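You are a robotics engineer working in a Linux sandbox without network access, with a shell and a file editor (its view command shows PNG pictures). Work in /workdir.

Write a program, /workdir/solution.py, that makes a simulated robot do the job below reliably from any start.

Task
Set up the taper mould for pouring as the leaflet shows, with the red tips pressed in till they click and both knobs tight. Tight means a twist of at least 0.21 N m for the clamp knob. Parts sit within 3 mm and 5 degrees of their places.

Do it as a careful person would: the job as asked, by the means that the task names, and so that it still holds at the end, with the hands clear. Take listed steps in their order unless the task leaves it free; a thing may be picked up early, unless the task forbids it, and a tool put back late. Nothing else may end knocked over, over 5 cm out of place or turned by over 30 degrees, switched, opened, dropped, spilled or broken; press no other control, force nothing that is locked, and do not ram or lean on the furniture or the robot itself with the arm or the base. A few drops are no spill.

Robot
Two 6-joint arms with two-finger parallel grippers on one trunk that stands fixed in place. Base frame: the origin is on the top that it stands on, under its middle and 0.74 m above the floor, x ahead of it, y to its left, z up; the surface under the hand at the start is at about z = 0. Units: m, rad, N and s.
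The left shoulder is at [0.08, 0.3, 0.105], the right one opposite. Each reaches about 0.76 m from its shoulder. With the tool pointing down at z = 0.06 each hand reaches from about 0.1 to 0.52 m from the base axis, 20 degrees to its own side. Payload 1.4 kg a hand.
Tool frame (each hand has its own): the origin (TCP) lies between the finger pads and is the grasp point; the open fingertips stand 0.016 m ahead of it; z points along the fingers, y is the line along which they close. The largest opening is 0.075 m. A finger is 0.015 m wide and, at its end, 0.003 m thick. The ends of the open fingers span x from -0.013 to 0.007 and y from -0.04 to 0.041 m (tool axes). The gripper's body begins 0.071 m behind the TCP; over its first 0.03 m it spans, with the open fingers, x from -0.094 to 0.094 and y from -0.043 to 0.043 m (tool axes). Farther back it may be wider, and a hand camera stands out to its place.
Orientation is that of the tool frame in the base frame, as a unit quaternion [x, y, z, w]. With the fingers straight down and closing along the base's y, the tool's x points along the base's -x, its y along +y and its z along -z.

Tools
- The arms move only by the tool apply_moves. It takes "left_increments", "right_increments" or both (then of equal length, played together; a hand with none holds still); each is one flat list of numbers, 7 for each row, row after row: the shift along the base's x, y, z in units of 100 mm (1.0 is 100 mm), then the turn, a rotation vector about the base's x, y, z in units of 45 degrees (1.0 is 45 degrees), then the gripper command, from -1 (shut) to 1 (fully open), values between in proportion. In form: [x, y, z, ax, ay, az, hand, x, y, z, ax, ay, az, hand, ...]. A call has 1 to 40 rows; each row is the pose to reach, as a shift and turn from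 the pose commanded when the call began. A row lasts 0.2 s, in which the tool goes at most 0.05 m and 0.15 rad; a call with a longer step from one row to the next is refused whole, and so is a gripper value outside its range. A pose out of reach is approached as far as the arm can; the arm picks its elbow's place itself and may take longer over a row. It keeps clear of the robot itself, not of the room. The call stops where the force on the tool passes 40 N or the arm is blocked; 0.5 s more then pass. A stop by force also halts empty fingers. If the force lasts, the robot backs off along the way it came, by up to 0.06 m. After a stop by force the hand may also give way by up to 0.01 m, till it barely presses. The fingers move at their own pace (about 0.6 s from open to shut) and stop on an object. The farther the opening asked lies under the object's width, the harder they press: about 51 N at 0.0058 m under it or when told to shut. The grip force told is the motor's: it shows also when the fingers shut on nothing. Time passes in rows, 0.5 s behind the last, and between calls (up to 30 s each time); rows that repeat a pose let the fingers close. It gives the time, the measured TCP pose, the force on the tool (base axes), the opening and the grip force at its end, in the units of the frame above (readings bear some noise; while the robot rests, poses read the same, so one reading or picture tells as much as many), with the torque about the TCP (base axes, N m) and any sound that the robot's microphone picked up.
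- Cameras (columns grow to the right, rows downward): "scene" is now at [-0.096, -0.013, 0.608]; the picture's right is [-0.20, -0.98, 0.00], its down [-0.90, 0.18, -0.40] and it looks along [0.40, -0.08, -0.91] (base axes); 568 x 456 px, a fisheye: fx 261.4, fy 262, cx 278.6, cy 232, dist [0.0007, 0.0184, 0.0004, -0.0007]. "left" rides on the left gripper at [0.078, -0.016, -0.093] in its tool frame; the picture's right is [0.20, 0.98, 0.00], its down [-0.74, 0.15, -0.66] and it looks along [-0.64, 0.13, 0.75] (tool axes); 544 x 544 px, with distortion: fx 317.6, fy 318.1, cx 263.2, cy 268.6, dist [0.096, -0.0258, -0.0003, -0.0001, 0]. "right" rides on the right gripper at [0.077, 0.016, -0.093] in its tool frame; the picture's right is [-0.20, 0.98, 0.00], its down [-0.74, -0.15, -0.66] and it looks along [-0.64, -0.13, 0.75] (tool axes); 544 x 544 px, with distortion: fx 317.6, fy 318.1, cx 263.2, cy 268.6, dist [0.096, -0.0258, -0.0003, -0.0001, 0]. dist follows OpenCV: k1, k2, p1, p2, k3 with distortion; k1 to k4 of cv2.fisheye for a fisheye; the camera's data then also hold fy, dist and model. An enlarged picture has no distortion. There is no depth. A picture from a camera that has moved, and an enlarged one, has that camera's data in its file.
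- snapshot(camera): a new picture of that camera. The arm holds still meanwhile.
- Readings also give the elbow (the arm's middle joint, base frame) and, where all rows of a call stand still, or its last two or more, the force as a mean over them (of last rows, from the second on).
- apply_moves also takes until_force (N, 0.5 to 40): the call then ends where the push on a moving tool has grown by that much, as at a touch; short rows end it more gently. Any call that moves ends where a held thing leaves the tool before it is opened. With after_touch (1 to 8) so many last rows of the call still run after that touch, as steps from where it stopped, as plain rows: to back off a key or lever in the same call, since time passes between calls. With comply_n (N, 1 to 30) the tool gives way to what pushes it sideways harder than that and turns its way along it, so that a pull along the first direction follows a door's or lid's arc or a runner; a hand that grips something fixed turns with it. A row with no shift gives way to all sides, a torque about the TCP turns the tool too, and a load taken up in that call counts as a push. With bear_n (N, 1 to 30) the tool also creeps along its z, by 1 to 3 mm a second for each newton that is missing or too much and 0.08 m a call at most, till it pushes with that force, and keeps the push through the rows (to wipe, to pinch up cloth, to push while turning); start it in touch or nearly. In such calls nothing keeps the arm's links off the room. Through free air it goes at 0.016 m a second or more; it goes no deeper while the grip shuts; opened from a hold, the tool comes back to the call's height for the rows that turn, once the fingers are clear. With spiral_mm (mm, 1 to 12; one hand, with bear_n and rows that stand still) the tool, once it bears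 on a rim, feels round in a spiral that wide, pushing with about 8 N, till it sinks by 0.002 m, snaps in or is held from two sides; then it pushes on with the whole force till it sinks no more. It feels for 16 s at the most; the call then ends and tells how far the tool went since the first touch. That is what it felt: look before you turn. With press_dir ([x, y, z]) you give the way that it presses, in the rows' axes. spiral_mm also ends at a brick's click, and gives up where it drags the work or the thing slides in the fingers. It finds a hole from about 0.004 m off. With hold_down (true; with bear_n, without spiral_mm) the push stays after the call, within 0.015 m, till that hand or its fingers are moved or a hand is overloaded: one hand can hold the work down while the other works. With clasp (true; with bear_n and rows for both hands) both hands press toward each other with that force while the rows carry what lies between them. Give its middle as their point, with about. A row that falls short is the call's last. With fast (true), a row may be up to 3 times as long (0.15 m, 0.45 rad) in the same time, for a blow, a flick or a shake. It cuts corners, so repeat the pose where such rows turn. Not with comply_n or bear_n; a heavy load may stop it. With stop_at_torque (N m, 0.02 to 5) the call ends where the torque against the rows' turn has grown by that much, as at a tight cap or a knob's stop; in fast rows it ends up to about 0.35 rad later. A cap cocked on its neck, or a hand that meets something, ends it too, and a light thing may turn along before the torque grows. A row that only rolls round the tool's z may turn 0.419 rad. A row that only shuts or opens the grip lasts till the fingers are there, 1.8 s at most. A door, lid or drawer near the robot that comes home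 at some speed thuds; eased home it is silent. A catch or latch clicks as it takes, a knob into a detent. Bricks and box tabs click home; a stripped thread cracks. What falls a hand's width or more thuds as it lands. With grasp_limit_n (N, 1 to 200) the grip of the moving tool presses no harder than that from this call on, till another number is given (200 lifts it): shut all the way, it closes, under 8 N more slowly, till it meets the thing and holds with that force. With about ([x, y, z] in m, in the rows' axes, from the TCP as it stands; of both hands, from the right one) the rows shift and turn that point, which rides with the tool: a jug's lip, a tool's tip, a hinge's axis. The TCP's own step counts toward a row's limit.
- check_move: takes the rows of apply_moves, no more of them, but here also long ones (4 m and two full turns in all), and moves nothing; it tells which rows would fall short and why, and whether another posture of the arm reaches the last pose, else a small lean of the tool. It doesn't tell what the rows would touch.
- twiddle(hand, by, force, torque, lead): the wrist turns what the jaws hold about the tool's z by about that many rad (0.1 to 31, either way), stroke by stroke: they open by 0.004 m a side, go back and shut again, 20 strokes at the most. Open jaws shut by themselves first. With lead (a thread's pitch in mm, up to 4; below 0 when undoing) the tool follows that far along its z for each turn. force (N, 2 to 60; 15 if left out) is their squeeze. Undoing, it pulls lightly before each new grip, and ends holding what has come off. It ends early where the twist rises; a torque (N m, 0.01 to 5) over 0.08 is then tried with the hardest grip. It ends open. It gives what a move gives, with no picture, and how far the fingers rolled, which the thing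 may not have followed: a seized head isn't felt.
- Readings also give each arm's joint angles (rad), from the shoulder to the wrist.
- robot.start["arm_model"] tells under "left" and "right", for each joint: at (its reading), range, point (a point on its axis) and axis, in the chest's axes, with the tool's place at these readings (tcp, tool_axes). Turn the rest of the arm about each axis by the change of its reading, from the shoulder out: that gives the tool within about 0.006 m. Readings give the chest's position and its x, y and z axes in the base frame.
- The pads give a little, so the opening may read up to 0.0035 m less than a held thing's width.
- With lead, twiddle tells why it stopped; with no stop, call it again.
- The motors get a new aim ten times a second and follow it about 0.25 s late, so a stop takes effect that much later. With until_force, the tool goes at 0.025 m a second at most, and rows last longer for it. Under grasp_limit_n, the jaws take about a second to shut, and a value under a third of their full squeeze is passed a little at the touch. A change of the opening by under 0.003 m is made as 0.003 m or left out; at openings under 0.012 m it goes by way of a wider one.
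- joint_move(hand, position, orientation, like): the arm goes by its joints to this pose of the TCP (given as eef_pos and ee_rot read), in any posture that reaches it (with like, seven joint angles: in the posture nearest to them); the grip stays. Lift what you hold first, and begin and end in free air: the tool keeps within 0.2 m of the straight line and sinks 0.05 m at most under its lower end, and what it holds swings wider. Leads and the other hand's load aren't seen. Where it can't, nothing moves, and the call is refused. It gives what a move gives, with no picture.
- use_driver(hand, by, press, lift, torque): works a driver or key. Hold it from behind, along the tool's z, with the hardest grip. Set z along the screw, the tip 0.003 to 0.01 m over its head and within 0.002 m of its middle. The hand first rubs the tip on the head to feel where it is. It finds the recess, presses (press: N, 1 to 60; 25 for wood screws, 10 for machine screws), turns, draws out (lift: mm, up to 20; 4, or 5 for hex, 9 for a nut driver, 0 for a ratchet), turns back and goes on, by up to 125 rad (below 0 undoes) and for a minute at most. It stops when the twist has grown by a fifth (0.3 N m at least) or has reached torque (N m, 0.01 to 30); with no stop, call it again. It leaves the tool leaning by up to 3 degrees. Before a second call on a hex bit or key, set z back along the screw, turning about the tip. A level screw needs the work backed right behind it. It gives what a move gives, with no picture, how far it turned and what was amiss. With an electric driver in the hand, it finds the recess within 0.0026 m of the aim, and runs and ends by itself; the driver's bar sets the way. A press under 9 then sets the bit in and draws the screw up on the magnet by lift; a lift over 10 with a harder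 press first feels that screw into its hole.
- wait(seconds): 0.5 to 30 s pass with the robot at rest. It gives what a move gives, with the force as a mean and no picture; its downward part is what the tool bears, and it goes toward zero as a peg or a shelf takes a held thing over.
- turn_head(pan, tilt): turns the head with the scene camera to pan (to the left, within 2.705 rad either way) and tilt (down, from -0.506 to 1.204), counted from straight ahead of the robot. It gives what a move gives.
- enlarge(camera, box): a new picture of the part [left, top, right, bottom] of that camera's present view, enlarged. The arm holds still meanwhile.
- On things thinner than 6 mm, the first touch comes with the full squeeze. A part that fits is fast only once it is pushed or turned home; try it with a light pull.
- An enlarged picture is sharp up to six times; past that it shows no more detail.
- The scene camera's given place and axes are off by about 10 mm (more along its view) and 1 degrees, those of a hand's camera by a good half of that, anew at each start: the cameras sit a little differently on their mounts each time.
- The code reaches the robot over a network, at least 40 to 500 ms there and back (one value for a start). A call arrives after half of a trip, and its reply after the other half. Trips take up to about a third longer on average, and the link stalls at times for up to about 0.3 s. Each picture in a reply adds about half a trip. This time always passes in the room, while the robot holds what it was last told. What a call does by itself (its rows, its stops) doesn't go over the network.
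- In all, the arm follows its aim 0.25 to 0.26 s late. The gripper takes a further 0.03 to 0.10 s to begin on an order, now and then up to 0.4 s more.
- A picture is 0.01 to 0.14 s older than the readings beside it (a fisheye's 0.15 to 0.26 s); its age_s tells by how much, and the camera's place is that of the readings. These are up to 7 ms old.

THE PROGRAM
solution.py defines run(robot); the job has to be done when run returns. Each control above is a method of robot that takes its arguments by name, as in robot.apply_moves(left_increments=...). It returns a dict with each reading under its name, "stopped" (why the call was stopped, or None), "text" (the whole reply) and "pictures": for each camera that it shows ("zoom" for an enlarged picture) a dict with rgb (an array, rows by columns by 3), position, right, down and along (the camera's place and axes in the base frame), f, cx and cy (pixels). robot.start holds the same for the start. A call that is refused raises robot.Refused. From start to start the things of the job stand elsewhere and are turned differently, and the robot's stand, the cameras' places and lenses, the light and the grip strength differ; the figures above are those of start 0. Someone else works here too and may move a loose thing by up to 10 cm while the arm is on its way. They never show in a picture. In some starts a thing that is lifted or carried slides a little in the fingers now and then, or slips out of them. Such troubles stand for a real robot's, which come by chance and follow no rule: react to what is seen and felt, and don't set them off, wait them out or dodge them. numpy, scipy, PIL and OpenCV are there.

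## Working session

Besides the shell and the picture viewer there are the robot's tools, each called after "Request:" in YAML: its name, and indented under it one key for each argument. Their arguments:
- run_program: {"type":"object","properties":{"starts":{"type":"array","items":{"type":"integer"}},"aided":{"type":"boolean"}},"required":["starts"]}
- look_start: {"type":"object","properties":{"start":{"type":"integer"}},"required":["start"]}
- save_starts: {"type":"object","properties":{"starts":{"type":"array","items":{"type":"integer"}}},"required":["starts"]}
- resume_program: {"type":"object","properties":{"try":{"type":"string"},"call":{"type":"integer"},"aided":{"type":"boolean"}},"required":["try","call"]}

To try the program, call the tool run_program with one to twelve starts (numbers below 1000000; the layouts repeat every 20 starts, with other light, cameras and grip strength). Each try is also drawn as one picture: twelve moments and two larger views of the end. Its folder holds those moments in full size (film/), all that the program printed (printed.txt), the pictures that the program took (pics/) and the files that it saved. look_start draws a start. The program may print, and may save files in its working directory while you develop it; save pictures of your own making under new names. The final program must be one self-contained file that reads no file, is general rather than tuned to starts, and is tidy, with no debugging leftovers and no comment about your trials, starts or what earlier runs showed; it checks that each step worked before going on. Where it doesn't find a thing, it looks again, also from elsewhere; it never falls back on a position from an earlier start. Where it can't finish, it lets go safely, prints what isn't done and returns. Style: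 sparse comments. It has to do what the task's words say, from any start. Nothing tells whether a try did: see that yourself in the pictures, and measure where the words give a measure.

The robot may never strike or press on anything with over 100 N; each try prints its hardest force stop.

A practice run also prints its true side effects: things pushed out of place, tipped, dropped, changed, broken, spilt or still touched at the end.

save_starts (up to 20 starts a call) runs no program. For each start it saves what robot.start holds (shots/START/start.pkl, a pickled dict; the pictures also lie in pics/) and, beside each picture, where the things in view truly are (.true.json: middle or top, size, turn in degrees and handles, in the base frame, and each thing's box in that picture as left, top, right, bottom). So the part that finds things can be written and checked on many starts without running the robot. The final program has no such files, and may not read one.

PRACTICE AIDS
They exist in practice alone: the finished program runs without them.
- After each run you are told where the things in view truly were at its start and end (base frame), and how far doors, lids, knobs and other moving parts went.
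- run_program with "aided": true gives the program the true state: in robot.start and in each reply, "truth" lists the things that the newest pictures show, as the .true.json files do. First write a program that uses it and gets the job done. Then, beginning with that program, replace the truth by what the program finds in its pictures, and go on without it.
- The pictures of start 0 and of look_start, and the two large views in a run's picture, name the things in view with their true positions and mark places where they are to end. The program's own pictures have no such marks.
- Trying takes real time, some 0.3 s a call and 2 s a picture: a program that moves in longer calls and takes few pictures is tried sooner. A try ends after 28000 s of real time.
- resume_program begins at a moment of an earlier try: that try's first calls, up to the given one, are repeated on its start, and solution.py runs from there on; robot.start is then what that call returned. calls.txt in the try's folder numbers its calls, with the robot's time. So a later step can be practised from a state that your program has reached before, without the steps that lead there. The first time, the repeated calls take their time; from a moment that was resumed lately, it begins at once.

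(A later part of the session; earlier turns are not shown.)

```bash
cd /workdir; cat src/4_arm* src/5_room*
```

```text
# ---------------------------------------------------------------- the arms

STIFFNESS = np.array([80, 80, 80, 10, 10, 10.0])
FRICTION = np.array([0.3, 0.45, 0.5, 0.33, 0.42, 0.4]) * DEG
PLAY = np.array([0.14, 0.02, 0.01, 0.03, 0.055, 0.06]) * DEG
# How a joint's true angle differs from its reading: always, by torque, by angle, and from place to place.
ERRORS = np.array([[0] * 6, [0, 0.02, 0, 0.45, 0.3, 0], [0] * 6, [0] * 6]) * DEG
ERROR_SIZES = np.array([[1.4, 1.1, 1.1, 2.2, 1.7, 1.8], [0, 0.03, 0.04, 0.45, 0.5, 0.1],
                        [0.1, 0.1, 0.1, 0.4, 0.2, 0.1], [0.07, 0.07, 0.07, 0.12, 0.14, 0.1]]) * DEG
USUAL = np.array([0, 0, 1.8, 1, 1.57, 0])


class Trouble(Exception):
    """A step that did not work."""


def between(A, B, shift, turn=0.1):
    """Evenly spaced poses after A, up to B."""
    d, w = B[:3, 3] - A[:3, 3], rotvec(B[:3, :3] @ A[:3, :3].T)
    n = int(max(length(d) / shift, length(w) / turn)) + 1
    return [pose(A[:3, 3] + d * k / n, rot(w * k / n) @ A[:3, :3]) for k in range(1, n + 1)]


class Arm(Linkage):
    """One arm as it truly is. Postures are true joint angles; its orders allow for errors, friction and load."""

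    def __init__(self, robot, belief, hand):
        super().__init__(hand)
        self.robot, self.belief, self.hand, self.ideal, self.errors = robot, belief, hand, Linkage(hand), ERRORS.copy()
        self.slots = belief.add(self, np.r_[ERROR_SIZES.ravel(), 0.35 * DEG, 0.6 * DEG, 1.3 * MM])
        self.nudge(np.r_[np.zeros(25), -0.6 * DEG, -1.4 * MM])
        self.lag = np.stack([np.zeros(6), FRICTION], 1)
        self.lag_doubt = np.tile(np.diag([0.2 * DEG, 0.12 * DEG]) ** 2, (6, 1, 1))
        self.way, self.q, self.opening, self.told = np.zeros(6), None, WIDEST, WIDEST
        self.held, self.thrust, self.calibrated = None, 0.0, False
        self.read(robot.start)
        self.sent = self.tcp
        self.camera = Camera(belief, hand, robot.start["pictures"][hand], self)

    def read(self, reply):
        self.reply, self.gap = reply, reply[self.hand + "_finger_gap"]
        self.tcp = pose(reply[self.hand + "_eef_pos"], Rotation.from_quat(reply[self.hand + "_ee_rot"]).as_matrix())
        q = np.array(reply[self.hand + "_joint angles"])[[0, 1, 3, 4, 5, 6]]
        finer = self.ideal.ik(self.tcp)
        if finer is not None and np.abs(finer - q).max() < DEG:
            q = (q + 2 * finer) / 3
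        keep = 1.0 if self.q is None else math.exp(-np.abs(q - self.q).max() / 0.6)
        self.errors[3] *= keep
        self.belief.fade(self.slots[18:24], keep, np.diag((1 - keep ** 2) * ERROR_SIZES[3] ** 2 + (0.03 * DEG) ** 2))
        self.q, self.causes = q, self.causes_at(q)

    def nudge(self, dx):
        """The joints' errors, then the tilt of the mount and the length of the upper arm."""
        self.errors += dx[:24].reshape(4, 6)
        self.mount[:3, :3] = rot(np.r_[dx[24:26], 0]) @ self.mount[:3, :3]
        self.upper += dx[26]
        self.low, self.high = LOW + self.errors[0] + 0.01, HIGH + self.errors[0] - 0.01

    def burden(self, q, thrust=0.0):
        """Joint torques from the held part's weight and from what it is pressed on."""
        weight, point = (self.held.kind.weight, self.held.T[:3, 3]) if self.held else (0, PAD)
        return self.leverage(q, point) * (thrust - weight)

    def causes_at(self, q):
        return np.array([np.ones(6), self.own_weight(q) + self.burden(q), q - USUAL, np.ones(6)])

    def error(self, causes):
        return (self.errors * causes).sum(0) - PLAY * self.way

    def posture(self):
        return self.q + self.error(self.causes)

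    def world(self):
        return self.fk(self.posture())

    def motion(self):
        _, points, axes = self.chain(self.posture())
        joints, tilts = np.c_[np.cross(points, axes), axes].T, adjoint(pose(points[0]))[:, 3:5]
        J = np.zeros((6, len(self.belief.P)))
        J[:, self.slots] = np.c_[np.tile(joints, 4) * self.causes.ravel(), tilts, np.r_[unit(points[2] - points[1]), 0, 0, 0]]
        return J

    def hull(self):
        return self.balls(self.posture(), self.gap)

    def holds(self):
        return self.held is not None and self.gap > self.held.kind.width - 8 * MM

    def play(self, A):
        """Doubt about the held part, given in the tool's axes at the pads."""
        return adjoint(inv(self.held.T) @ pose(PAD)) @ A

    def slips(self):
        """How the held part may have slid: most likely straight down, else in any way between the pads."""
        sag = doubt(1.2, 1.2, 7, 1, 1 + 3 * self.held.kind.long, 1)
        return adjoint(pose(at(inv(self.held.T), PAD))) @ sag, self.play(doubt(5, 1, 5, 1, 6, 1))

    def twist(self):
        return self.reply[self.hand + "_moment"][2]

    def rows(self, poses, opening):
        rows = [np.r_[10 * (T[:3, 3] - self.sent[:3, 3]), rotvec(T[:3, :3] @ self.sent[:3, :3].T) * 4 / math.pi,
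                      2 * opening / WIDEST - 1] for T in poses]
        return {self.hand + "_increments": np.ravel(rows).tolist()}

    def send(self, poses, **options):
        """Plays the poses as rows, once the fingers have their new opening; tells whether they all ran."""
        poses, self.told = [self.sent] * (self.opening != self.told) + poses, self.opening
        poses = [T for A, B in zip([self.sent] + poses, poses) for T in between(A, B, 0.049, 0.147)]
        while poses:
            batch = list(itertools.takewhile(lambda T: apart(T, self.sent)[1] < 2.9, poses[:40]))
            self.read(self.robot.apply_moves(**self.rows(batch, self.opening), **options))
            self.sent, poses = batch[-1], poses[len(batch):]
            if self.reply["stopped"] or "out of reach" in self.reply["text"]:
                note("STOPPED", self.hand, sounds(self.reply))  # dev
                self.settle()
                return False
        return True

    def settle(self):
        """Makes the pose that the arm has reached its commanded one."""
        self.sent, self.way, self.thrust = self.tcp, np.zeros(6), 0.0
        if not self.reply["stopped"]:
            place = [self.reply[self.hand + name] for name in ("_eef_pos", "_ee_rot")]
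            self.read(self.robot.joint_move(hand=self.hand, position=list(place[0]), orientation=list(place[1])))

    def follow(self, postures, thrust=None, **options):
        """Goes through the postures, a row for each. In contact it presses down with thrust; else it learns its lag."""
        orders, before, last = [], self.q, self.posture()
        for q in postures:
            self.thrust += np.clip((thrust or 0) - self.thrust, -8, 8)
            self.way, sag = np.clip(self.way + (q - last) / (0.12 * DEG), -1, 1), self.burden(q, self.thrust) / STIFFNESS
            order = q - self.error(self.causes_at(q - self.errors[0])) - sag + self.lag[:, 0] + self.way * self.lag[:, 1]
            orders.append(np.clip(order, LOW + 0.002, HIGH - 0.002))
            last = q
        if not self.send(list(self.ideal.fk(np.array(orders))), **options):
            return False
        if thrust is None:
            self.learn_lag(orders[-1] - self.q + sag, np.abs(self.q - before))
        return True

    def learn_lag(self, lag, moved):
        far = min(moved.max() / 0.5, 1)
        self.lag[:, 0] *= 1 - 0.4 * far
        self.lag_doubt += np.diag([(0.03 + 0.12 * far) * DEG, 0.01 * DEG]) ** 2
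        for j in np.flatnonzero((moved > 0.2 * DEG) & (np.abs(self.way) > 0.9)):
            h, P = np.array([1, self.way[j]]), self.lag_doubt[j]
            gain = P @ h / (h @ P @ h + (0.15 * DEG) ** 2)
            self.lag[j] += gain * np.clip(lag[j] - h @ self.lag[j], -DEG, DEG)
            self.lag_doubt[j] -= np.outer(gain, h @ P)

    def reach(self, T):
        q = self.ik(T)
        if q is None:
            raise Trouble("a pose is out of reach")
        return q

    def line(self, *goals, pace=0.012, thrust=None):
        """Straight moves of the tool through the poses."""
        poses = [T for A, B in zip((self.world(),) + goals, goals) for T in between(A, B, pace)]
        return self.follow([self.reach(T) for T in poses + poses[-1:] * (2 if thrust else 0)], thrust)

    def let_go(self, opening, distance):
        """Opens the hand and draws it straight back, as far as the arm can."""
        postures = (self.ik(T, 0.01) for T in between(self.world(), backed(self.world(), distance), 0.006))
        self.opening = min(opening, WIDEST)
        self.follow([self.posture(), *itertools.takewhile(lambda q: q is not None, postures)])

    def grip(self, force):
        self.opening = self.told = 0.0
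        return self.send([self.sent] * 2, grasp_limit_n=force)

    def relax(self):
        self.way = np.zeros(6)
        return self.follow([self.posture()] * (1 + int(self.thrust / 8)), 0)

    def heard(self, *sounds):
        return any(sound in line for line in self.reply["text"].splitlines() if "heard" in line for sound in sounds)


# ---------------------------------------------------------------- the room: what is where, and ways through it

CLEAR = 0.025
FLOOR = linalg.block_diag(spread(0.12, 0.08), 1e-4) ** 2
STILL, NUDGED, LEANING = spread(0, 0), spread(4, 2, 0.1, 0.1), spread(3, 0.1, 0.1, 2)
# share: how many of the edges in view are found; evidence: those found less those missed; accept takes the fit in.
Fit = collections.namedtuple("Fit", "share evidence shown surprise accept")


class Room:
    def __init__(self, robot):
        self.robot, self.rng, self.belief = robot, np.random.default_rng(0), Belief()
        self.arms = [Arm(robot, self.belief, hand) for hand in SIDE]
        self.scene = Camera(self.belief, "scene", robot.start["pictures"]["scene"])
        self.head = camera_pose(robot.start["pictures"]["scene"])
        self.stand, self.walls, self.barred = robot_shape(), Shape(), {arm: [] for arm in self.arms}
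        self.shoulders = Shape().drum(60, 0, 160, 88, -300).drum(60, 0, 160, 88, 300).drum(0, 0, 120, 75)
        self.parts = {kind: [Body(self.belief, kind) for _ in range(kind.count)] for kind in KINDS}
        self.base = self.parts[BASE][0]
        for holder, (kind, pitch, lean) in HOLDERS.items():
            for k, body in enumerate(self.parts[kind]):
                body.put(flat((k - 2) * pitch, 0, kind.stand), spread(0.3, 0.1, 0.1, lean), self.parts[holder][0])

    def bodies(self):
        return [body for group in self.parts.values() for body in group if body.found()]

    def family(self, body):
        return [body] + [kin for child in self.bodies() if child.parent is body for kin in self.family(child)]

    def other(self, arm):
        return self.arms[1 - self.arms.index(arm)]

    # -------- looking

    def turn_head(self, pan, tilt):
        self.robot.turn_head(pan=pan, tilt=tilt)
        head = camera_pose(self.robot.snapshot(camera="scene")["pictures"]["scene"])
        self.scene.T, self.head = head @ inv(self.head) @ self.scene.T, head
        self.scene.loosen(spread(3, 0.4))

    def look(self, camera, points, border=12):
        box = camera.box(np.reshape(points, (-1, 3)), border)
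        return View(self.robot.enlarge(camera=camera.name, box=box)["pictures"]["zoom"], camera)

    def behind_arms(self, P, camera):
        eye, hidden = camera.world()[:3, 3], np.zeros(len(P), bool)
        rays, far = unit(P - eye), length(P - eye)
        for arm in self.arms:
            centres = arm.hull() - eye
            radii = RADII + (1 * MM if camera is arm.camera else 4 * MM if arm.calibrated else 12 * MM)
            centres, radii = (a[length(centres) > radii + 0.025] for a in (centres, radii))
            along = rays @ centres.T
            hidden |= (((centres ** 2).sum(1) - along ** 2 < radii ** 2) & (along > 0) & (along < far[:, None])).any(1)
        return hidden

    def visible(self, view, body, x):
        """The edges of a body and what it carries that the view shows, were the body moved by x."""
        T, camera, family = body.world(), view.camera.world(), self.family(body)
        eye = at(inv(T @ step(x)), camera[:3, 3])
        places, edges = [inv(T) @ kin.world() for kin in family], []
        for kin, place in zip(family, places):
            own = kin.kind.shape.outline(at(inv(place), eye))
            own["point"] = at(place, own["point"])
            own["along"], own["inward"] = own["along"] @ place[:3, :3].T, own["inward"] @ place[:3, :3].T
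            for other, its in zip(family, places):
                if other is not kin:
                    own = own[other.kind.shape.distance(at(inv(its), own["point"])) > 1.5 * MM]
            edges.append(own)
        edges = np.concatenate(edges)
        for kin, place in zip(family, places):
            edges = edges[~kin.kind.shape.hides(at(inv(place), edges["point"]), at(inv(place), eye), -0.6 * MM)]
        whole, P = len(edges), at(T @ step(x), edges["point"])
        seen = view.inside(view.pixel(at(inv(camera), P))) & ~self.behind_arms(P, view.camera)
        for other in self.bodies():
            if other not in family:
                back = inv(other.world())
                seen[seen] = ~other.kind.shape.hides(at(back, P[seen]), at(back, camera[:3, 3]), 0.5 * MM)
        return edges[seen], seen.sum() / max(whole, 1)

    def match(self, view, body, moved=STILL):
        """Fits a body that may have moved by about that much to a view. None where it is hidden."""
        camera, lens = view.camera, np.eye(len(self.belief.P))[view.camera.slots[6]]
        M, H = inv(camera.world()) @ body.world(), np.vstack([body.against(camera), lens])
        loose = linalg.block_diag(body.own(moved) @ body.own(moved).T, 0)
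        C = H @ self.belief.P @ H.T + FLOOR + loose
        edges, shown = self.visible(view, body, np.zeros(6))
        if len(edges) < 14 or shown < 0.12:
            return None
        fits = [view.track(M, x, C, edges, (5, 3, 2)) for x in view.guesses(M, C, edges, self.rng)]
        x = max(fits, key=lambda fit: fit[1] - 0.004 * fit[0] @ np.linalg.solve(C, fit[0]))[0]
        edges, shown = self.visible(view, body, x)
        if len(edges) < 14 or shown < 0.12:
            return None
        x, share, A, z = view.track(M, x, C, edges, (3, 2, 2))
        R = np.eye(7) + A @ FLOOR @ A.T
        surprise = self.belief.surprise(A @ H, z, R + A @ loose @ A.T)
        trace(view, body, M, x, edges, shown, share, surprise, A, z)  # dev
        fitted, zoom, share = M @ step(x), camera.lens + x[6], share * (surprise < 45)

        def measure():
            off = np.r_[unstep(inv(fitted) @ inv(camera.world()) @ body.world()), camera.lens - zoom]
            return A @ np.vstack([body.against(camera), lens]), z - A @ (x + off)

        def accept():
            body.loosen(moved)
            self.belief.update(measure, R)

        return Fit(share, (2 * share - 1) * edges["weight"].sum(), shown, surprise, accept)

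    def check(self, camera, body, *moves, view=None, stricter=0.0):
        """Looks at a body and takes that in. False where it isn't there, None where it is hidden.

        Where it fits poorly as it is, it may have moved in one of these ways.
        """
        view = view or self.look(camera, [kin.corners() for kin in self.family(body)])
        best = self.match(view, body)
        if best is None:
            return None
        score = best.share
        for moved in moves:
            fit = self.match(view, body, moved) if best.share < 0.65 else None
            if fit and fit.share - 0.08 - 0.003 * fit.surprise > score:
                best, score = fit, fit.share - 0.08 - 0.003 * fit.surprise
        if body.kind is BLOCK and score < 0.85:  # its pins may lean, each in its own way
            return all(self.check(camera, pin, LEANING, view=view) is not False for pin in self.family(body)[1:])
        if score < body.kind.least + stricter:
            return False
        best.accept()
        return True

    def suppose(self, view, body, T):
        """The fit of a body taken to be at about T, or one of no worth where that is not borne out."""
        kind, was, P = body.kind, (body.T, body.parent, body.known), self.belief.P.copy()
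        A = spread(10, 10, 0.5, 2) if toppled(T) else spread(14, 2.5 if kind.long else 14 if kind.period else 0.1, 0.1, 0.1)
        body.put(T, A)
        fit = self.match(view, body)
        (body.T, body.parent, body.known), self.belief.P = was, P

        def accept():
            body.put(T, A)
            fit.accept()

        if not fit or fit.share < kind.least + (0.05 if toppled(T) else 0.1) or toppled(T) and fit.shown < 0.7:
            return Fit(0, 0, 0, 0, None)
        return fit._replace(evidence=fit.evidence * (0.85 if toppled(T) else 1), accept=accept)

    def calibrate(self, arm):
        """Looks at the base from several sides, or else at other long parts; that shows the errors of arm and camera."""
        arm.opening, targets, postures, worth = WIDEST, [], [], []
        self.park(self.other(arm))
        for body in self.parts[BASE] + self.parts[TROUGH] + self.parts[BRACE]:
            height = max(kin.middle()[2] for kin in self.family(body)) - 0.03 * (body is self.base)
            for x in (-0.08, 0, 0.08) if body.known and body.parent is None else ():
                for q in self.viewpoints(arm, np.r_[at(body.T, (x, 0, 0))[:2], height], (0.22, 0.28)):
                    uv = arm.camera.pixel(body.corners(), arm.fk(q) @ arm.camera.T)
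                    cut = np.maximum(np.abs(uv - arm.camera.c) / arm.camera.c - 0.9, 0).sum()
                    targets.append(body), postures.append(q), worth.append(0.8 * (body is self.base) - 0.15 * cut)
        if not targets:
            raise Trouble("the base can't be looked at")
        postures, novelty, fits = np.array(postures), np.full(len(targets), 9.0), 0
        score = worth - 0.045 * length(postures - arm.posture())
        for _ in range(10):
            q, body = postures[score.argmax()], targets[score.argmax()]
            note("  calibrating on", body.kind.name, novelty[score.argmax()], worth[score.argmax()])  # dev
            self.travel(arm, q)
            if self.check(self.scene, body, spread(1, 0.5, 0.1, 0.1)) is False:
                raise Trouble(f"the {body.kind.name} has moved")
            fits += bool(self.check(arm.camera, body))
            novelty = np.minimum(novelty, length(postures - q))
            score = novelty + worth - 9 * (novelty < 0.3)
            if fits == 6:
                break
        if fits < 4:
            raise Trouble("the base is not seen")
        arm.calibrated = True
        note("calibrated", arm.hand, arm.errors[0] / DEG, arm.camera.T[:3, 3] / MM)  # dev
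        state(self, [self.base])  # dev

    # -------- moving

    def clearance(self, arm, postures, gap, gripped=None):
        """For each posture and each ball of arm and load, how far it keeps from everything beyond its margin."""
        P, size = arm.balls(postures, gap), RADII + MARGINS + (0 if arm.calibrated else 12 * MM)
        links = np.arange(len(RADII) - len(LINKS), len(RADII))
        if arm.held and not gripped:
            T = arm.fk(postures) @ arm.held.T
            P = np.concatenate([P, arm.held.kind.skin @ T[:, :3, :3].transpose(0, 2, 1) + T[:, None, :3, 3]], 1)
            size = np.r_[size, np.zeros(len(arm.held.kind.skin))]
        d = P[..., 2].copy()
        solids = [(pose(), self.stand, links[:3]), (pose(), self.walls, [])]
        solids += [(b.world(), b.kind.shape, FINGERS if b is gripped else []) for b in self.bodies() if b is not arm.held]
        for T, shape, exempt in solids:
            if shape.solids:
                low, high = shape.bounds()
                near = length(P - at(T, (low + high) / 2)) < length(high - low) / 2 + size + CLEAR
                near[:, exempt] = False
                d[near] = np.minimum(d[near], shape.distance(at(inv(T), P[near])))
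        other = self.other(arm).hull()
        for k in [] if gripped else [*range(0, 9, 2), *range(len(HAND), len(RADII))]:
            if length(P[:, 0] - other[k]).min() < 0.35:
                d = np.minimum(d, length(P - other[k]) - RADII[k])
        hand = np.delete(np.arange(len(size)), links)
        for k in links[:8]:
            d[:, hand] = np.minimum(d[:, hand], length(P[:, hand] - P[:, k, None]) - RADII[k])
        return d - size

    def risk(self, arm, postures):
        """How likely the robot is to bar each posture; it keeps its hands well away from its shoulders and trunk."""
        P = arm.ideal.balls(postures - arm.errors[0], 0.045)[:, :-len(LINKS)]
        depth = RADII[:-len(LINKS)] - self.shoulders.distance(P.reshape(-1, 3)).reshape(P.shape[:2])
        barred = ((postures < arm.low) | (postures > arm.high)).any(1)
        for q in self.barred[arm]:
            barred |= length(postures - q) < 0.12
        return np.where(barred, math.inf, ramp(depth.max(1), -0.025, 0.045) ** 1.5)

    def allows(self, arm, postures):
        """Asks the robot about the risky ones, a little nearer to its body, and remembers a no."""
        for q in postures[self.risk(arm, postures) > 0]:
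            self.park(self.other(arm))
            T = arm.ideal.fk(q - arm.errors[0])
            nearest = min((centre for centre, _, _ in self.shoulders.solids), key=lambda centre: length(centre - T[:3, 3]))
            rows = arm.rows([shifted(T, 4 * MM * unit(nearest - T[:3, 3]))], 0.047)
            if "no clear posture" in self.robot.check_move(**rows)["text"]:
                note("barred", arm.hand, q, self.risk(arm, q[None]))  # dev
                self.barred[arm].append(q)
                return False
        return True

    def rate(self, arm, routes):
        """For each route of postures: its cost, closely spaced postures, and the rows needed up to each."""
        paths = []
        for route in routes:
            route = np.array(route)
            sweep = length(np.diff(arm.balls(route, 0.0), axis=0)).max(1)
            marks = np.r_[0, np.cumsum(sweep + 0.05 * length(np.diff(route, axis=0)) + 1e-6)]
            s = np.linspace(0, 1, 8 + int(marks[-1] / 0.022))
            s = marks[-1] * (s - 0.1 * np.sin(2 * math.pi * s))
            paths.append(np.stack([np.interp(s, marks, angles) for angles in route.T], 1))
        room = self.clearance(arm, np.concatenate(paths), max(arm.gap, arm.opening)).min(1)
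        rated = []
        for path, c in zip(paths, np.split(room, np.cumsum([len(p) for p in paths]))):
            T = arm.fk(path)
            shift = length(np.diff(T[:, :3, 3], axis=0))
            turn = length(np.diff(T[:, :3, :3], axis=0).reshape(-1, 9)) / math.sqrt(2)
            sweep, tight = np.maximum(shift, 0.15 * turn), np.minimum(c[1:], c[:-1])
            rows = np.max([shift / 0.043, turn / 0.128, sweep / (0.008 + 1.4 * np.maximum(tight, 0))], 0)
            hit = max(min(c[0], c[-1], 2 * MM) - c.min(), 0)
            cost = rows.sum() + 300 * sweep @ (1 - ramp(tight, 0, CLEAR)) ** 2 + 2e4 * hit
            rated.append((cost, hit, path, np.r_[0, np.cumsum(rows)]))
        return rated

    def travel(self, arm, goal):
        """Moves to a posture round whatever is in the way, the slower the closer it comes."""
        start = arm.posture()
        ups = [[arm.raised(q, h) if h else q for h in (0, 0.035, 0.08, 0.16)] for q in (start, goal)]
        routes = [[start, a, (a + b) / 2, b, goal] for a in ups[0] for b in ups[1]]
        best = None
        for attempt in range(10):
            for route, rating in zip(routes, self.rate(arm, routes)):
                if best is None or rating[0] < best[0][0]:
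                    best = rating, route
            (cost, hit, path, rows), route = best
            if hit == 0 and (cost < rows[-1] + 14 or attempt > 2):
                break
            noise = self.rng.normal(size=(20, 3, 6)) * self.rng.choice([0.05, 0.15, 0.4], (20, 1, 1))
            noise[:, 1, 1] -= np.abs(noise[:, 1, 0])
            routes = [[start, *np.clip(route[1:4] + n * [[0.4], [1], [0.4]], arm.low + 0.05, arm.high - 0.05), goal]
                      for n in noise]
        note("travel", arm.hand, "tries", attempt, "cost %.0f rows %.0f hit %.1f" % (cost, rows[-1], hit / MM))  # dev
        if hit > 2 * MM:
            raise Trouble("there is no free way")
        ticks = np.linspace(0, rows[-1], int(rows[-1]) + 2)
        ticks = np.r_[ticks[1:-1], ticks[-1] - 0.3 * ticks[1], ticks[-1]]
        if not arm.follow(np.stack([np.interp(ticks, rows, angles) for angles in path.T], 1)):
            raise Trouble("the arm was stopped")
        if np.greater(apart(arm.world(), arm.fk(goal)), (0.025, 6 * DEG)).any():
            arm.settle()
            raise Trouble("the arm was held up")

    def park(self, arm, swing=0.0):
        goal = np.r_[swing, PARK[1:]]
        if np.abs(arm.posture() - goal).max() > 0.1:
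            self.travel(arm, goal)

    def free_spots(self, body, tilt=0.0):
        """Poses on the bare table with room round them, the nearest to the robot's middle first."""
        kind, spots = body.kind, []
        solids = [(b.world(), b.kind.shape) for b in self.bodies() if b is not body] + [(pose(), self.stand), (pose(), self.walls)]
        yaws = np.arange(12 if tilt else 6 if kind.long else 1) * math.pi / 6
        for x, y, yaw in itertools.product(np.arange(0.12, 0.46, 0.04), np.arange(-0.32, 0.33, 0.04), yaws):
            spot = kind.resting(x, y, yaw, tilt)
            P = at(spot, kind.skin)
            if P[:, 0].min() > 0.04 and all(shape.distance(at(inv(T), P)).min() > 0.022 for T, shape in solids):
                spots.append(spot)
        return sorted(spots, key=lambda T: length(T[:2, 3] - [0.25, 0]))

    def viewpoints(self, arm, target, distances):
        """Postures in free air from which the hand's camera looks at a point."""
        postures = []
        for heading, lean, far in itertools.product(np.arange(24) * math.pi / 12, (-0.55, -0.3, 0, 0.25, 0.5), distances):
            camera = aim((0, 0, 0), heading, lean) @ arm.camera.T
            q = arm.ik(backed(pose(target, camera[:3, :3]), far) @ inv(arm.camera.T), 0.12)
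            postures += [] if q is None else [q]
        postures = np.reshape(postures, (-1, 6))
        if not len(postures):
            return postures
        return postures[(self.clearance(arm, postures, WIDEST).min(1) > 0.015) & (self.risk(arm, postures) == 0)]
```

```bash
cd /workdir; cat src/6_find*
```

```text
# ---------------------------------------------------------------- finding things on the table

CELL = 0.003
GRID = np.stack(np.meshgrid(np.arange(-0.15, 0.84, CELL), np.arange(-0.9, 1.05, CELL), indexing="ij"), -1)
CELLS = np.pad(GRID.reshape(-1, 2), ((0, 0), (0, 1)))


def colours(view):
    """How much each pixel looks like each of the colours in the job."""
    r, g, b = np.log(view.soft + 8).transpose(2, 0, 1)
    wood = ramp(r - b, 0.4, 0.55) * ramp(r - g, 0.1, 0.18) * ramp(r - g, 0.62, 0.52) * ramp(g - b, 1.1, 0.95)
    light = g - (np.percentile(g[wood > 0.5], 60) if wood.mean() > 0.03 else np.median(g))
    grey = ramp(r - b, 0.6, 0.4)
    return {"wood": wood * ramp(light, -0.9, -0.6),
            "red": ramp(r - g, 0.75, 1.1),
            "teal": ramp(g - r, 0.0, 0.15) * ramp(b - r, -0.1, 0.05) * ramp(light, 0.3, 0.0),
            "gold": np.maximum(ramp(g - b, 0.9, 1.25) * ramp(r - g, 0.65, 0.5), ramp(g - b, 0.35, 0.5) * ramp(r - g, 0.12, 0.06)),
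            "brown": ramp(r - g, 0.25, 0.42) * ramp(r - g, 1.0, 0.8) * ramp(light, -0.35, -0.7),
            "grey": grey,
            "black": grey * ramp(light, -0.25, -0.55),
            "pale": grey * ramp(light, -0.6, -0.2),
            "white": grey * ramp(light, 0.1, 0.4)}


# The patch by which a kind is spotted: colour, height over its foot, half length and half width (mm).
PATCHES = {BASE: ("teal", 10, 170, 40), TIP: ("red", 14, 14, 14), BRACE: ("brown", 7, 165, 22),
           TUBE: ("black", 100, 8, 8), TROUGH: ("pale", 14, 165, 26), KNOB: ("black", 19, 15, 15),
           BRIDGE: ("gold", 10, 114, 8), PIN: ("white", 146, 7, 7)}
FALLEN = {TUBE: ("grey", 12, 50, 12), PIN: ("white", 7, 8, 8)}


class Survey:
    """Views of the table, laid out as maps from above."""

    def __init__(self, room, views):
        self.room, self.views = room, []
        for view in views:
            T, coarse = view.camera.world(), np.mgrid[0:view.size[1]:6, 0:view.size[0]:6][::-1].transpose(1, 2, 0)
            rays = np.c_[(coarse.reshape(-1, 2) - view.c) / view.f, np.ones(coarse.size // 2)]
            hidden = room.behind_arms(at(T, unit(rays)), view.camera).reshape(coarse.shape[:2])
            free = cv2.resize(1 - hidden.astype(np.float32), tuple(int(n) for n in view.size))
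            self.views.append((view, colours(view), free))

    def map(self, colour, height):
        total, weight = np.zeros(GRID.shape[:2], np.float32), 1e-3
        for view, maps, free in self.views:
            uv = view.pixel(at(inv(view.camera.world()), CELLS + height * UP).reshape(*GRID.shape[:2], 3))
            seen = view.inside(uv) * view.sample(uv, free)
            total, weight = total + seen * view.sample(uv, cv2.blur(maps[colour], (3, 3))), weight + seen
        return total / weight

    def spots(self, patch, foot, offsets=(0.0,), count=4):
        """The likeliest places (x, y, yaw) of a part with its foot at that height, or of a row of them."""
        colour, height, long, wide = patch
        image = self.map(colour, foot + height * MM)
        n = int((long + 30 + np.abs(offsets).max() / MM) * MM / CELL)
        x, y = np.mgrid[-n:n + 1, -n:n + 1] * CELL / MM
        scores, period = [], 2 * math.pi if abs(sum(offsets)) > MM else math.pi
        yaws = np.arange(0, period, 3 * DEG) if long > wide or np.any(offsets) else [0.0]
        for yaw in yaws:
            u, v = x * math.cos(yaw) + y * math.sin(yaw), y * math.cos(yaw) - x * math.sin(yaw)
            d = np.min([np.maximum(abs(u - o / MM) - long, abs(v) - wide) if long > wide else np.hypot(u - o / MM, v) - wide
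                        for o in offsets], 0)
            inner, band = ramp(d, 2, -1), (d > 7) & (d < 19)
            scores.append(cv2.filter2D(image, -1, inner / inner.sum() - band / band.sum()))
        best, which, found = np.max(scores, 0), np.argmax(scores, 0), []
        best[self.room.walls.distance(CELLS).reshape(best.shape) < 0.012] = 0
        for _ in range(count):
            cell = np.unravel_index(best.argmax(), best.shape)
            if best[cell] > 0.2:
                found.append((*GRID[cell], yaws[which[cell]]))
                note("spot", patch, GRID[cell].round(3), round(yaws[which[cell]] / DEG), round(best[cell], 2)) if OPT.get("spots") else 0  # dev
            P = at(inv(flat(*GRID[cell], 0, yaws[which[cell]])), CELLS)[:, :2]
            best[(length(P / [0.03 + 0.7 * long * MM, 0.036]) < 1).reshape(best.shape)] = 0
        return found

    def add_walls(self):
        """The walls that bound the table, and the top beside it with what lies there."""
        wood = cv2.morphologyEx((self.map("wood", 0) > 0.5).astype(np.uint8), cv2.MORPH_OPEN, np.ones((9, 9))) > 0
        wood &= GRID[..., 0] > 0.05
        if not wood.any():
            raise Trouble("the table is not seen")
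        (_, right), (back, left) = np.percentile(GRID[wood], (0.1, 99.9), axis=0) / MM
        self.room.walls = Shape().box(back, 1500, -1500, 1500, 0, 1500).box(-500, 1500, max(left, 395), 1500, 0, 1500)
        self.room.walls.box(170, back, -1500, right - 20, 0, 70).box(-500, back, -1500, right, -10, 0)
        note("walls", back, left, right)  # dev

    def add_leaflet(self):
        """Whatever large and pale stands on the table, leaning back."""
        room, eye = self.room, self.room.scene.world()[:3, 3]
        pale = (self.map("pale", 0).ravel() > 0.5) & (room.walls.distance(CELLS) > 0.02) & (CELLS[:, 0] > 0.25)
        for body in room.bodies():
            back = inv(body.world())
            pale[pale] = ~body.kind.shape.hides(at(back, CELLS[pale]), at(back, eye), 5 * MM)
        pale = cv2.erode(pale.reshape(GRID.shape[:2]).astype(np.uint8), np.ones((3, 3)))
        count, labels, stats, _ = cv2.connectedComponentsWithStats(pale)
        for k in range(1, count):
            if stats[k, cv2.CC_STAT_AREA] > 0.015 / CELL ** 2:
                P = GRID[labels == k] / MM
                front = np.percentile(P[:, 0], 2)
                foot = P[P[:, 0] < front + 30, 1]
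                for z in range(0, 280, 40):
                    room.walls.box(front - 8 + 0.45 * z, front + 220, foot.min() - 10, foot.max() + 10, z, z + 40)
                note("leaflet", front, foot.min(), foot.max())  # dev


class Finder:
    def __init__(self, room):
        self.room, self.first, self.vain = room, None, 0

    def map_fixtures(self):
        """Lays out walls, leaflet and the brace's rest by what is now known of the head's camera."""
        self.first.add_walls()
        self.first.add_leaflet()
        brace, rest = self.room.parts[BRACE][0], self.room.parts[REST][0]
        if brace.known:
            rest.put(shifted(brace.T, -BRACE.stand * UP), spread(0, 0))

    def scan(self):
        square = np.array([(-1, -1, 0), (-1, 1, 0), (1, -1, 0), (1, 1, 0)]) * 0.21
        centres = itertools.product((0.1, 0.43), (-0.52, -0.16, 0.2, 0.6), (0,))
        return Survey(self.room, [self.room.look(self.room.scene, square + c, 0) for c in centres])

    def taken(self, body, T):
        """Whether it would lie inside something else."""
        middle, family = at(T, body.kind.corners.mean(0, keepdims=True)), self.room.family(body)
        others = [other for other in self.room.bodies() if other not in family and other.kind is not REST]
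        margin = max(0.25 * body.kind.width, 4 * MM)
        return self.room.stand.distance(middle)[0] < 0.012 or any(
            other.kind.shape.distance(at(inv(other.world()), middle))[0] < margin for other in others)

    def load(self, body):
        return [other for group in self.room.parts.values() for other in group if other.parent is body and other.known]

    def rests(self, body, x, y, yaw):
        """The ways in which a part that has strayed may have come to rest at a spot, on the table or on the base."""
        kind, base = body.kind, self.room.base
        ground = (BASE.stand + 0.012) * (BASE.shape.distance(at(inv(base.T), [(x, y, 0.009)]))[0] < 0)
        yaws = yaw + np.arange(1 if kind in (TUBE, BRACE) else 18) * 20 * DEG
        return [kind.resting(x, y, a, tilt, ground) for tilt in kind.rests if body.strayed
                for a in (yaws if math.sin(tilt) > 0.5 else [yaw])]

    def places(self, survey, body):
        """Where a missing body may be, by the colour of its uppermost parts: for each spot, its likely poses."""
        kind, load = body.kind, self.load(body)
        top = max((b for b in load if b.kind.long), key=lambda b: b.T[2, 3], default=None)
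        if kind in HOLDERS:
            spots = survey.spots(PATCHES[load[0].kind], load[0].kind.stand, [b.T[0, 3] for b in load], 3)
        elif top:
            spots = survey.spots(PATCHES[top.kind], kind.stand + top.T[2, 3])
        else:
            spots = survey.spots(PATCHES[kind], kind.stand, count=9 + kind.count)
        if kind is BASE:
            spots = [(x, y, yaw_of(body.T) + wrap(yaw - yaw_of(body.T), math.pi)) for x, y, yaw in spots]
        fallen = survey.spots(FALLEN[kind], 0, count=12) if kind in FALLEN else []
        return ([self.rests(body, *spot) for spot in fallen]
                + [[flat(x, y, kind.stand, yaw)] + self.rests(body, x, y, yaw) * (kind is not PIN) for x, y, yaw in spots])

    def try_places(self, body, places, camera):
        """Looks closely at the spots, and keeps the body in the pose that fits best."""
        room, was, fits = self.room, (body.T, body.parent), []
        for poses in places:
            poses = [T for T in poses if not self.taken(body, T)]
            if poses and (body.kind in HOLDERS or all(fit.share < 0.72 for fit in fits)):
                body.put(poses[0], STILL)
                view = room.look(camera, [kin.corners() for kin in room.family(body)] + [at(T, body.kind.corners) for T in poses])
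                fits += [room.suppose(view, body, T) for T in poses]
        for fit in sorted((fit for fit in fits if fit.share), key=lambda fit: -fit.evidence):
            fit.accept()
            if not self.taken(body, body.T) and (body.kind is not BLOCK or room.check(camera, body)):
                note("FOUND", body.kind.name, "%.2f" % fit.share, body.middle() / MM, tilt_of(body.T) / DEG, yaw_of(body.T) / DEG, *true_of(body))  # dev
                return True
        body.known, (body.T, body.parent) = False, was
        return False

    def reconsider(self, view, body):
        """Takes a look-alike pose that fits a close view better: a hole further on, or another way up. Tells whether it did."""
        if body.kind.long:
            poses = [body.T @ flat(x * MM, 0) for x in ROW if x]
        else:
            poses = self.rests(body, *at(body.T, body.kind.core)[:2], yaw_of(body.T))
        if body.parent or not poses:
            return False
        best = max((self.room.suppose(view, body, T) for T in poses), key=lambda fit: fit.evidence)
        present = self.room.suppose(view, body, body.T)
        note("  alias", body.kind.name, "%.2f %.1f, %.2f %.1f" % (*present[:2], *best[:2]))  # dev
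        if best.share < 0.68 or best.evidence < 1.2 * present.evidence + 2:
            return False
        was = body.T
        best.accept()
        return length(was[:3, 3] - body.T[:3, 3]) > 0.015

    def missing(self, kinds):
        return [body for kind in kinds for body in self.room.parts[kind]
                if not body.known and (kind not in HOLDERS or self.load(body))]

    def find(self, survey, camera):
        for kind in (BASE, BLOCK, RACK, TROUGH, BRACE, BRIDGE, TIP, KNOB, TUBE, PIN):
            for body in self.missing([kind]):
                if body.T[:2, 3].any() or body.parent:
                    loose = body.parent is None
                    body.known = True
                    body.known = body.found() and not (loose and self.taken(body, body.T)) and bool(
                        self.room.check(camera, body, NUDGED, stricter=0.2 * (loose and not kind.long)))
            missing = sorted(self.missing([kind]), key=lambda body: not body.strayed)
            places = self.places(survey, missing[0]) if missing else []
            for body in missing:
                if not self.try_places(body, places, camera):
                    break

    def peer(self, target):
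        """Searches round a point with the nearer hand's camera."""
        room = self.room
        arm = room.arms[int(target[1] < 0)]
        room.park(room.other(arm))
        if room.base.known and not arm.calibrated:
            room.calibrate(arm)
        postures = room.viewpoints(arm, target, (0.25, 0.32))
        if len(postures) and not arm.held:
            steep = (arm.fk(postures) @ arm.camera.T)[:, 2, 2]
            room.travel(arm, postures[(steep + 0.1 * length(postures - arm.posture())).argmin()])
            picture = room.robot.enlarge(camera=arm.hand, box=[0, 0, *map(int, arm.camera.size)])["pictures"]["zoom"]
            self.find(Survey(room, [View(picture, arm.camera)]), arm.camera)

    def search(self, kinds):
        """Looks for whatever is missing till those kinds are found: from above, then with the hands' cameras."""
        room = self.room
        for swing in (0.0, 0.7, -0.7):
            if not self.missing(kinds):
                return
            for arm in room.arms:
                room.park(arm, swing)
            survey = self.scan()
            if not self.first:
                survey.add_walls()
            self.find(survey, room.scene)
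            if not self.first:
                self.first = survey
                self.map_fixtures()
        for x, y in ((0.1, 0.47), (0.1, -0.47), (0.42, 0.1), (0.2, 0.1), (0.2, -0.1), (0.42, -0.1), (0.35, 0.4), (0.35, -0.4)):
            if self.missing(kinds):
                self.peer(np.array([x, y, 0]))
        self.vain += bool(self.missing(kinds))
        for holder in self.missing(HOLDERS):
            for body in self.load(holder):
                body.T, body.parent = pose(), None
                body.lose()

    def review(self):
        """Forgets what is no longer where it was."""
        room = self.room
        for body in room.bodies():
            if body.parent is None and room.check(room.scene, body, NUDGED) is False:
                body.lose()
```

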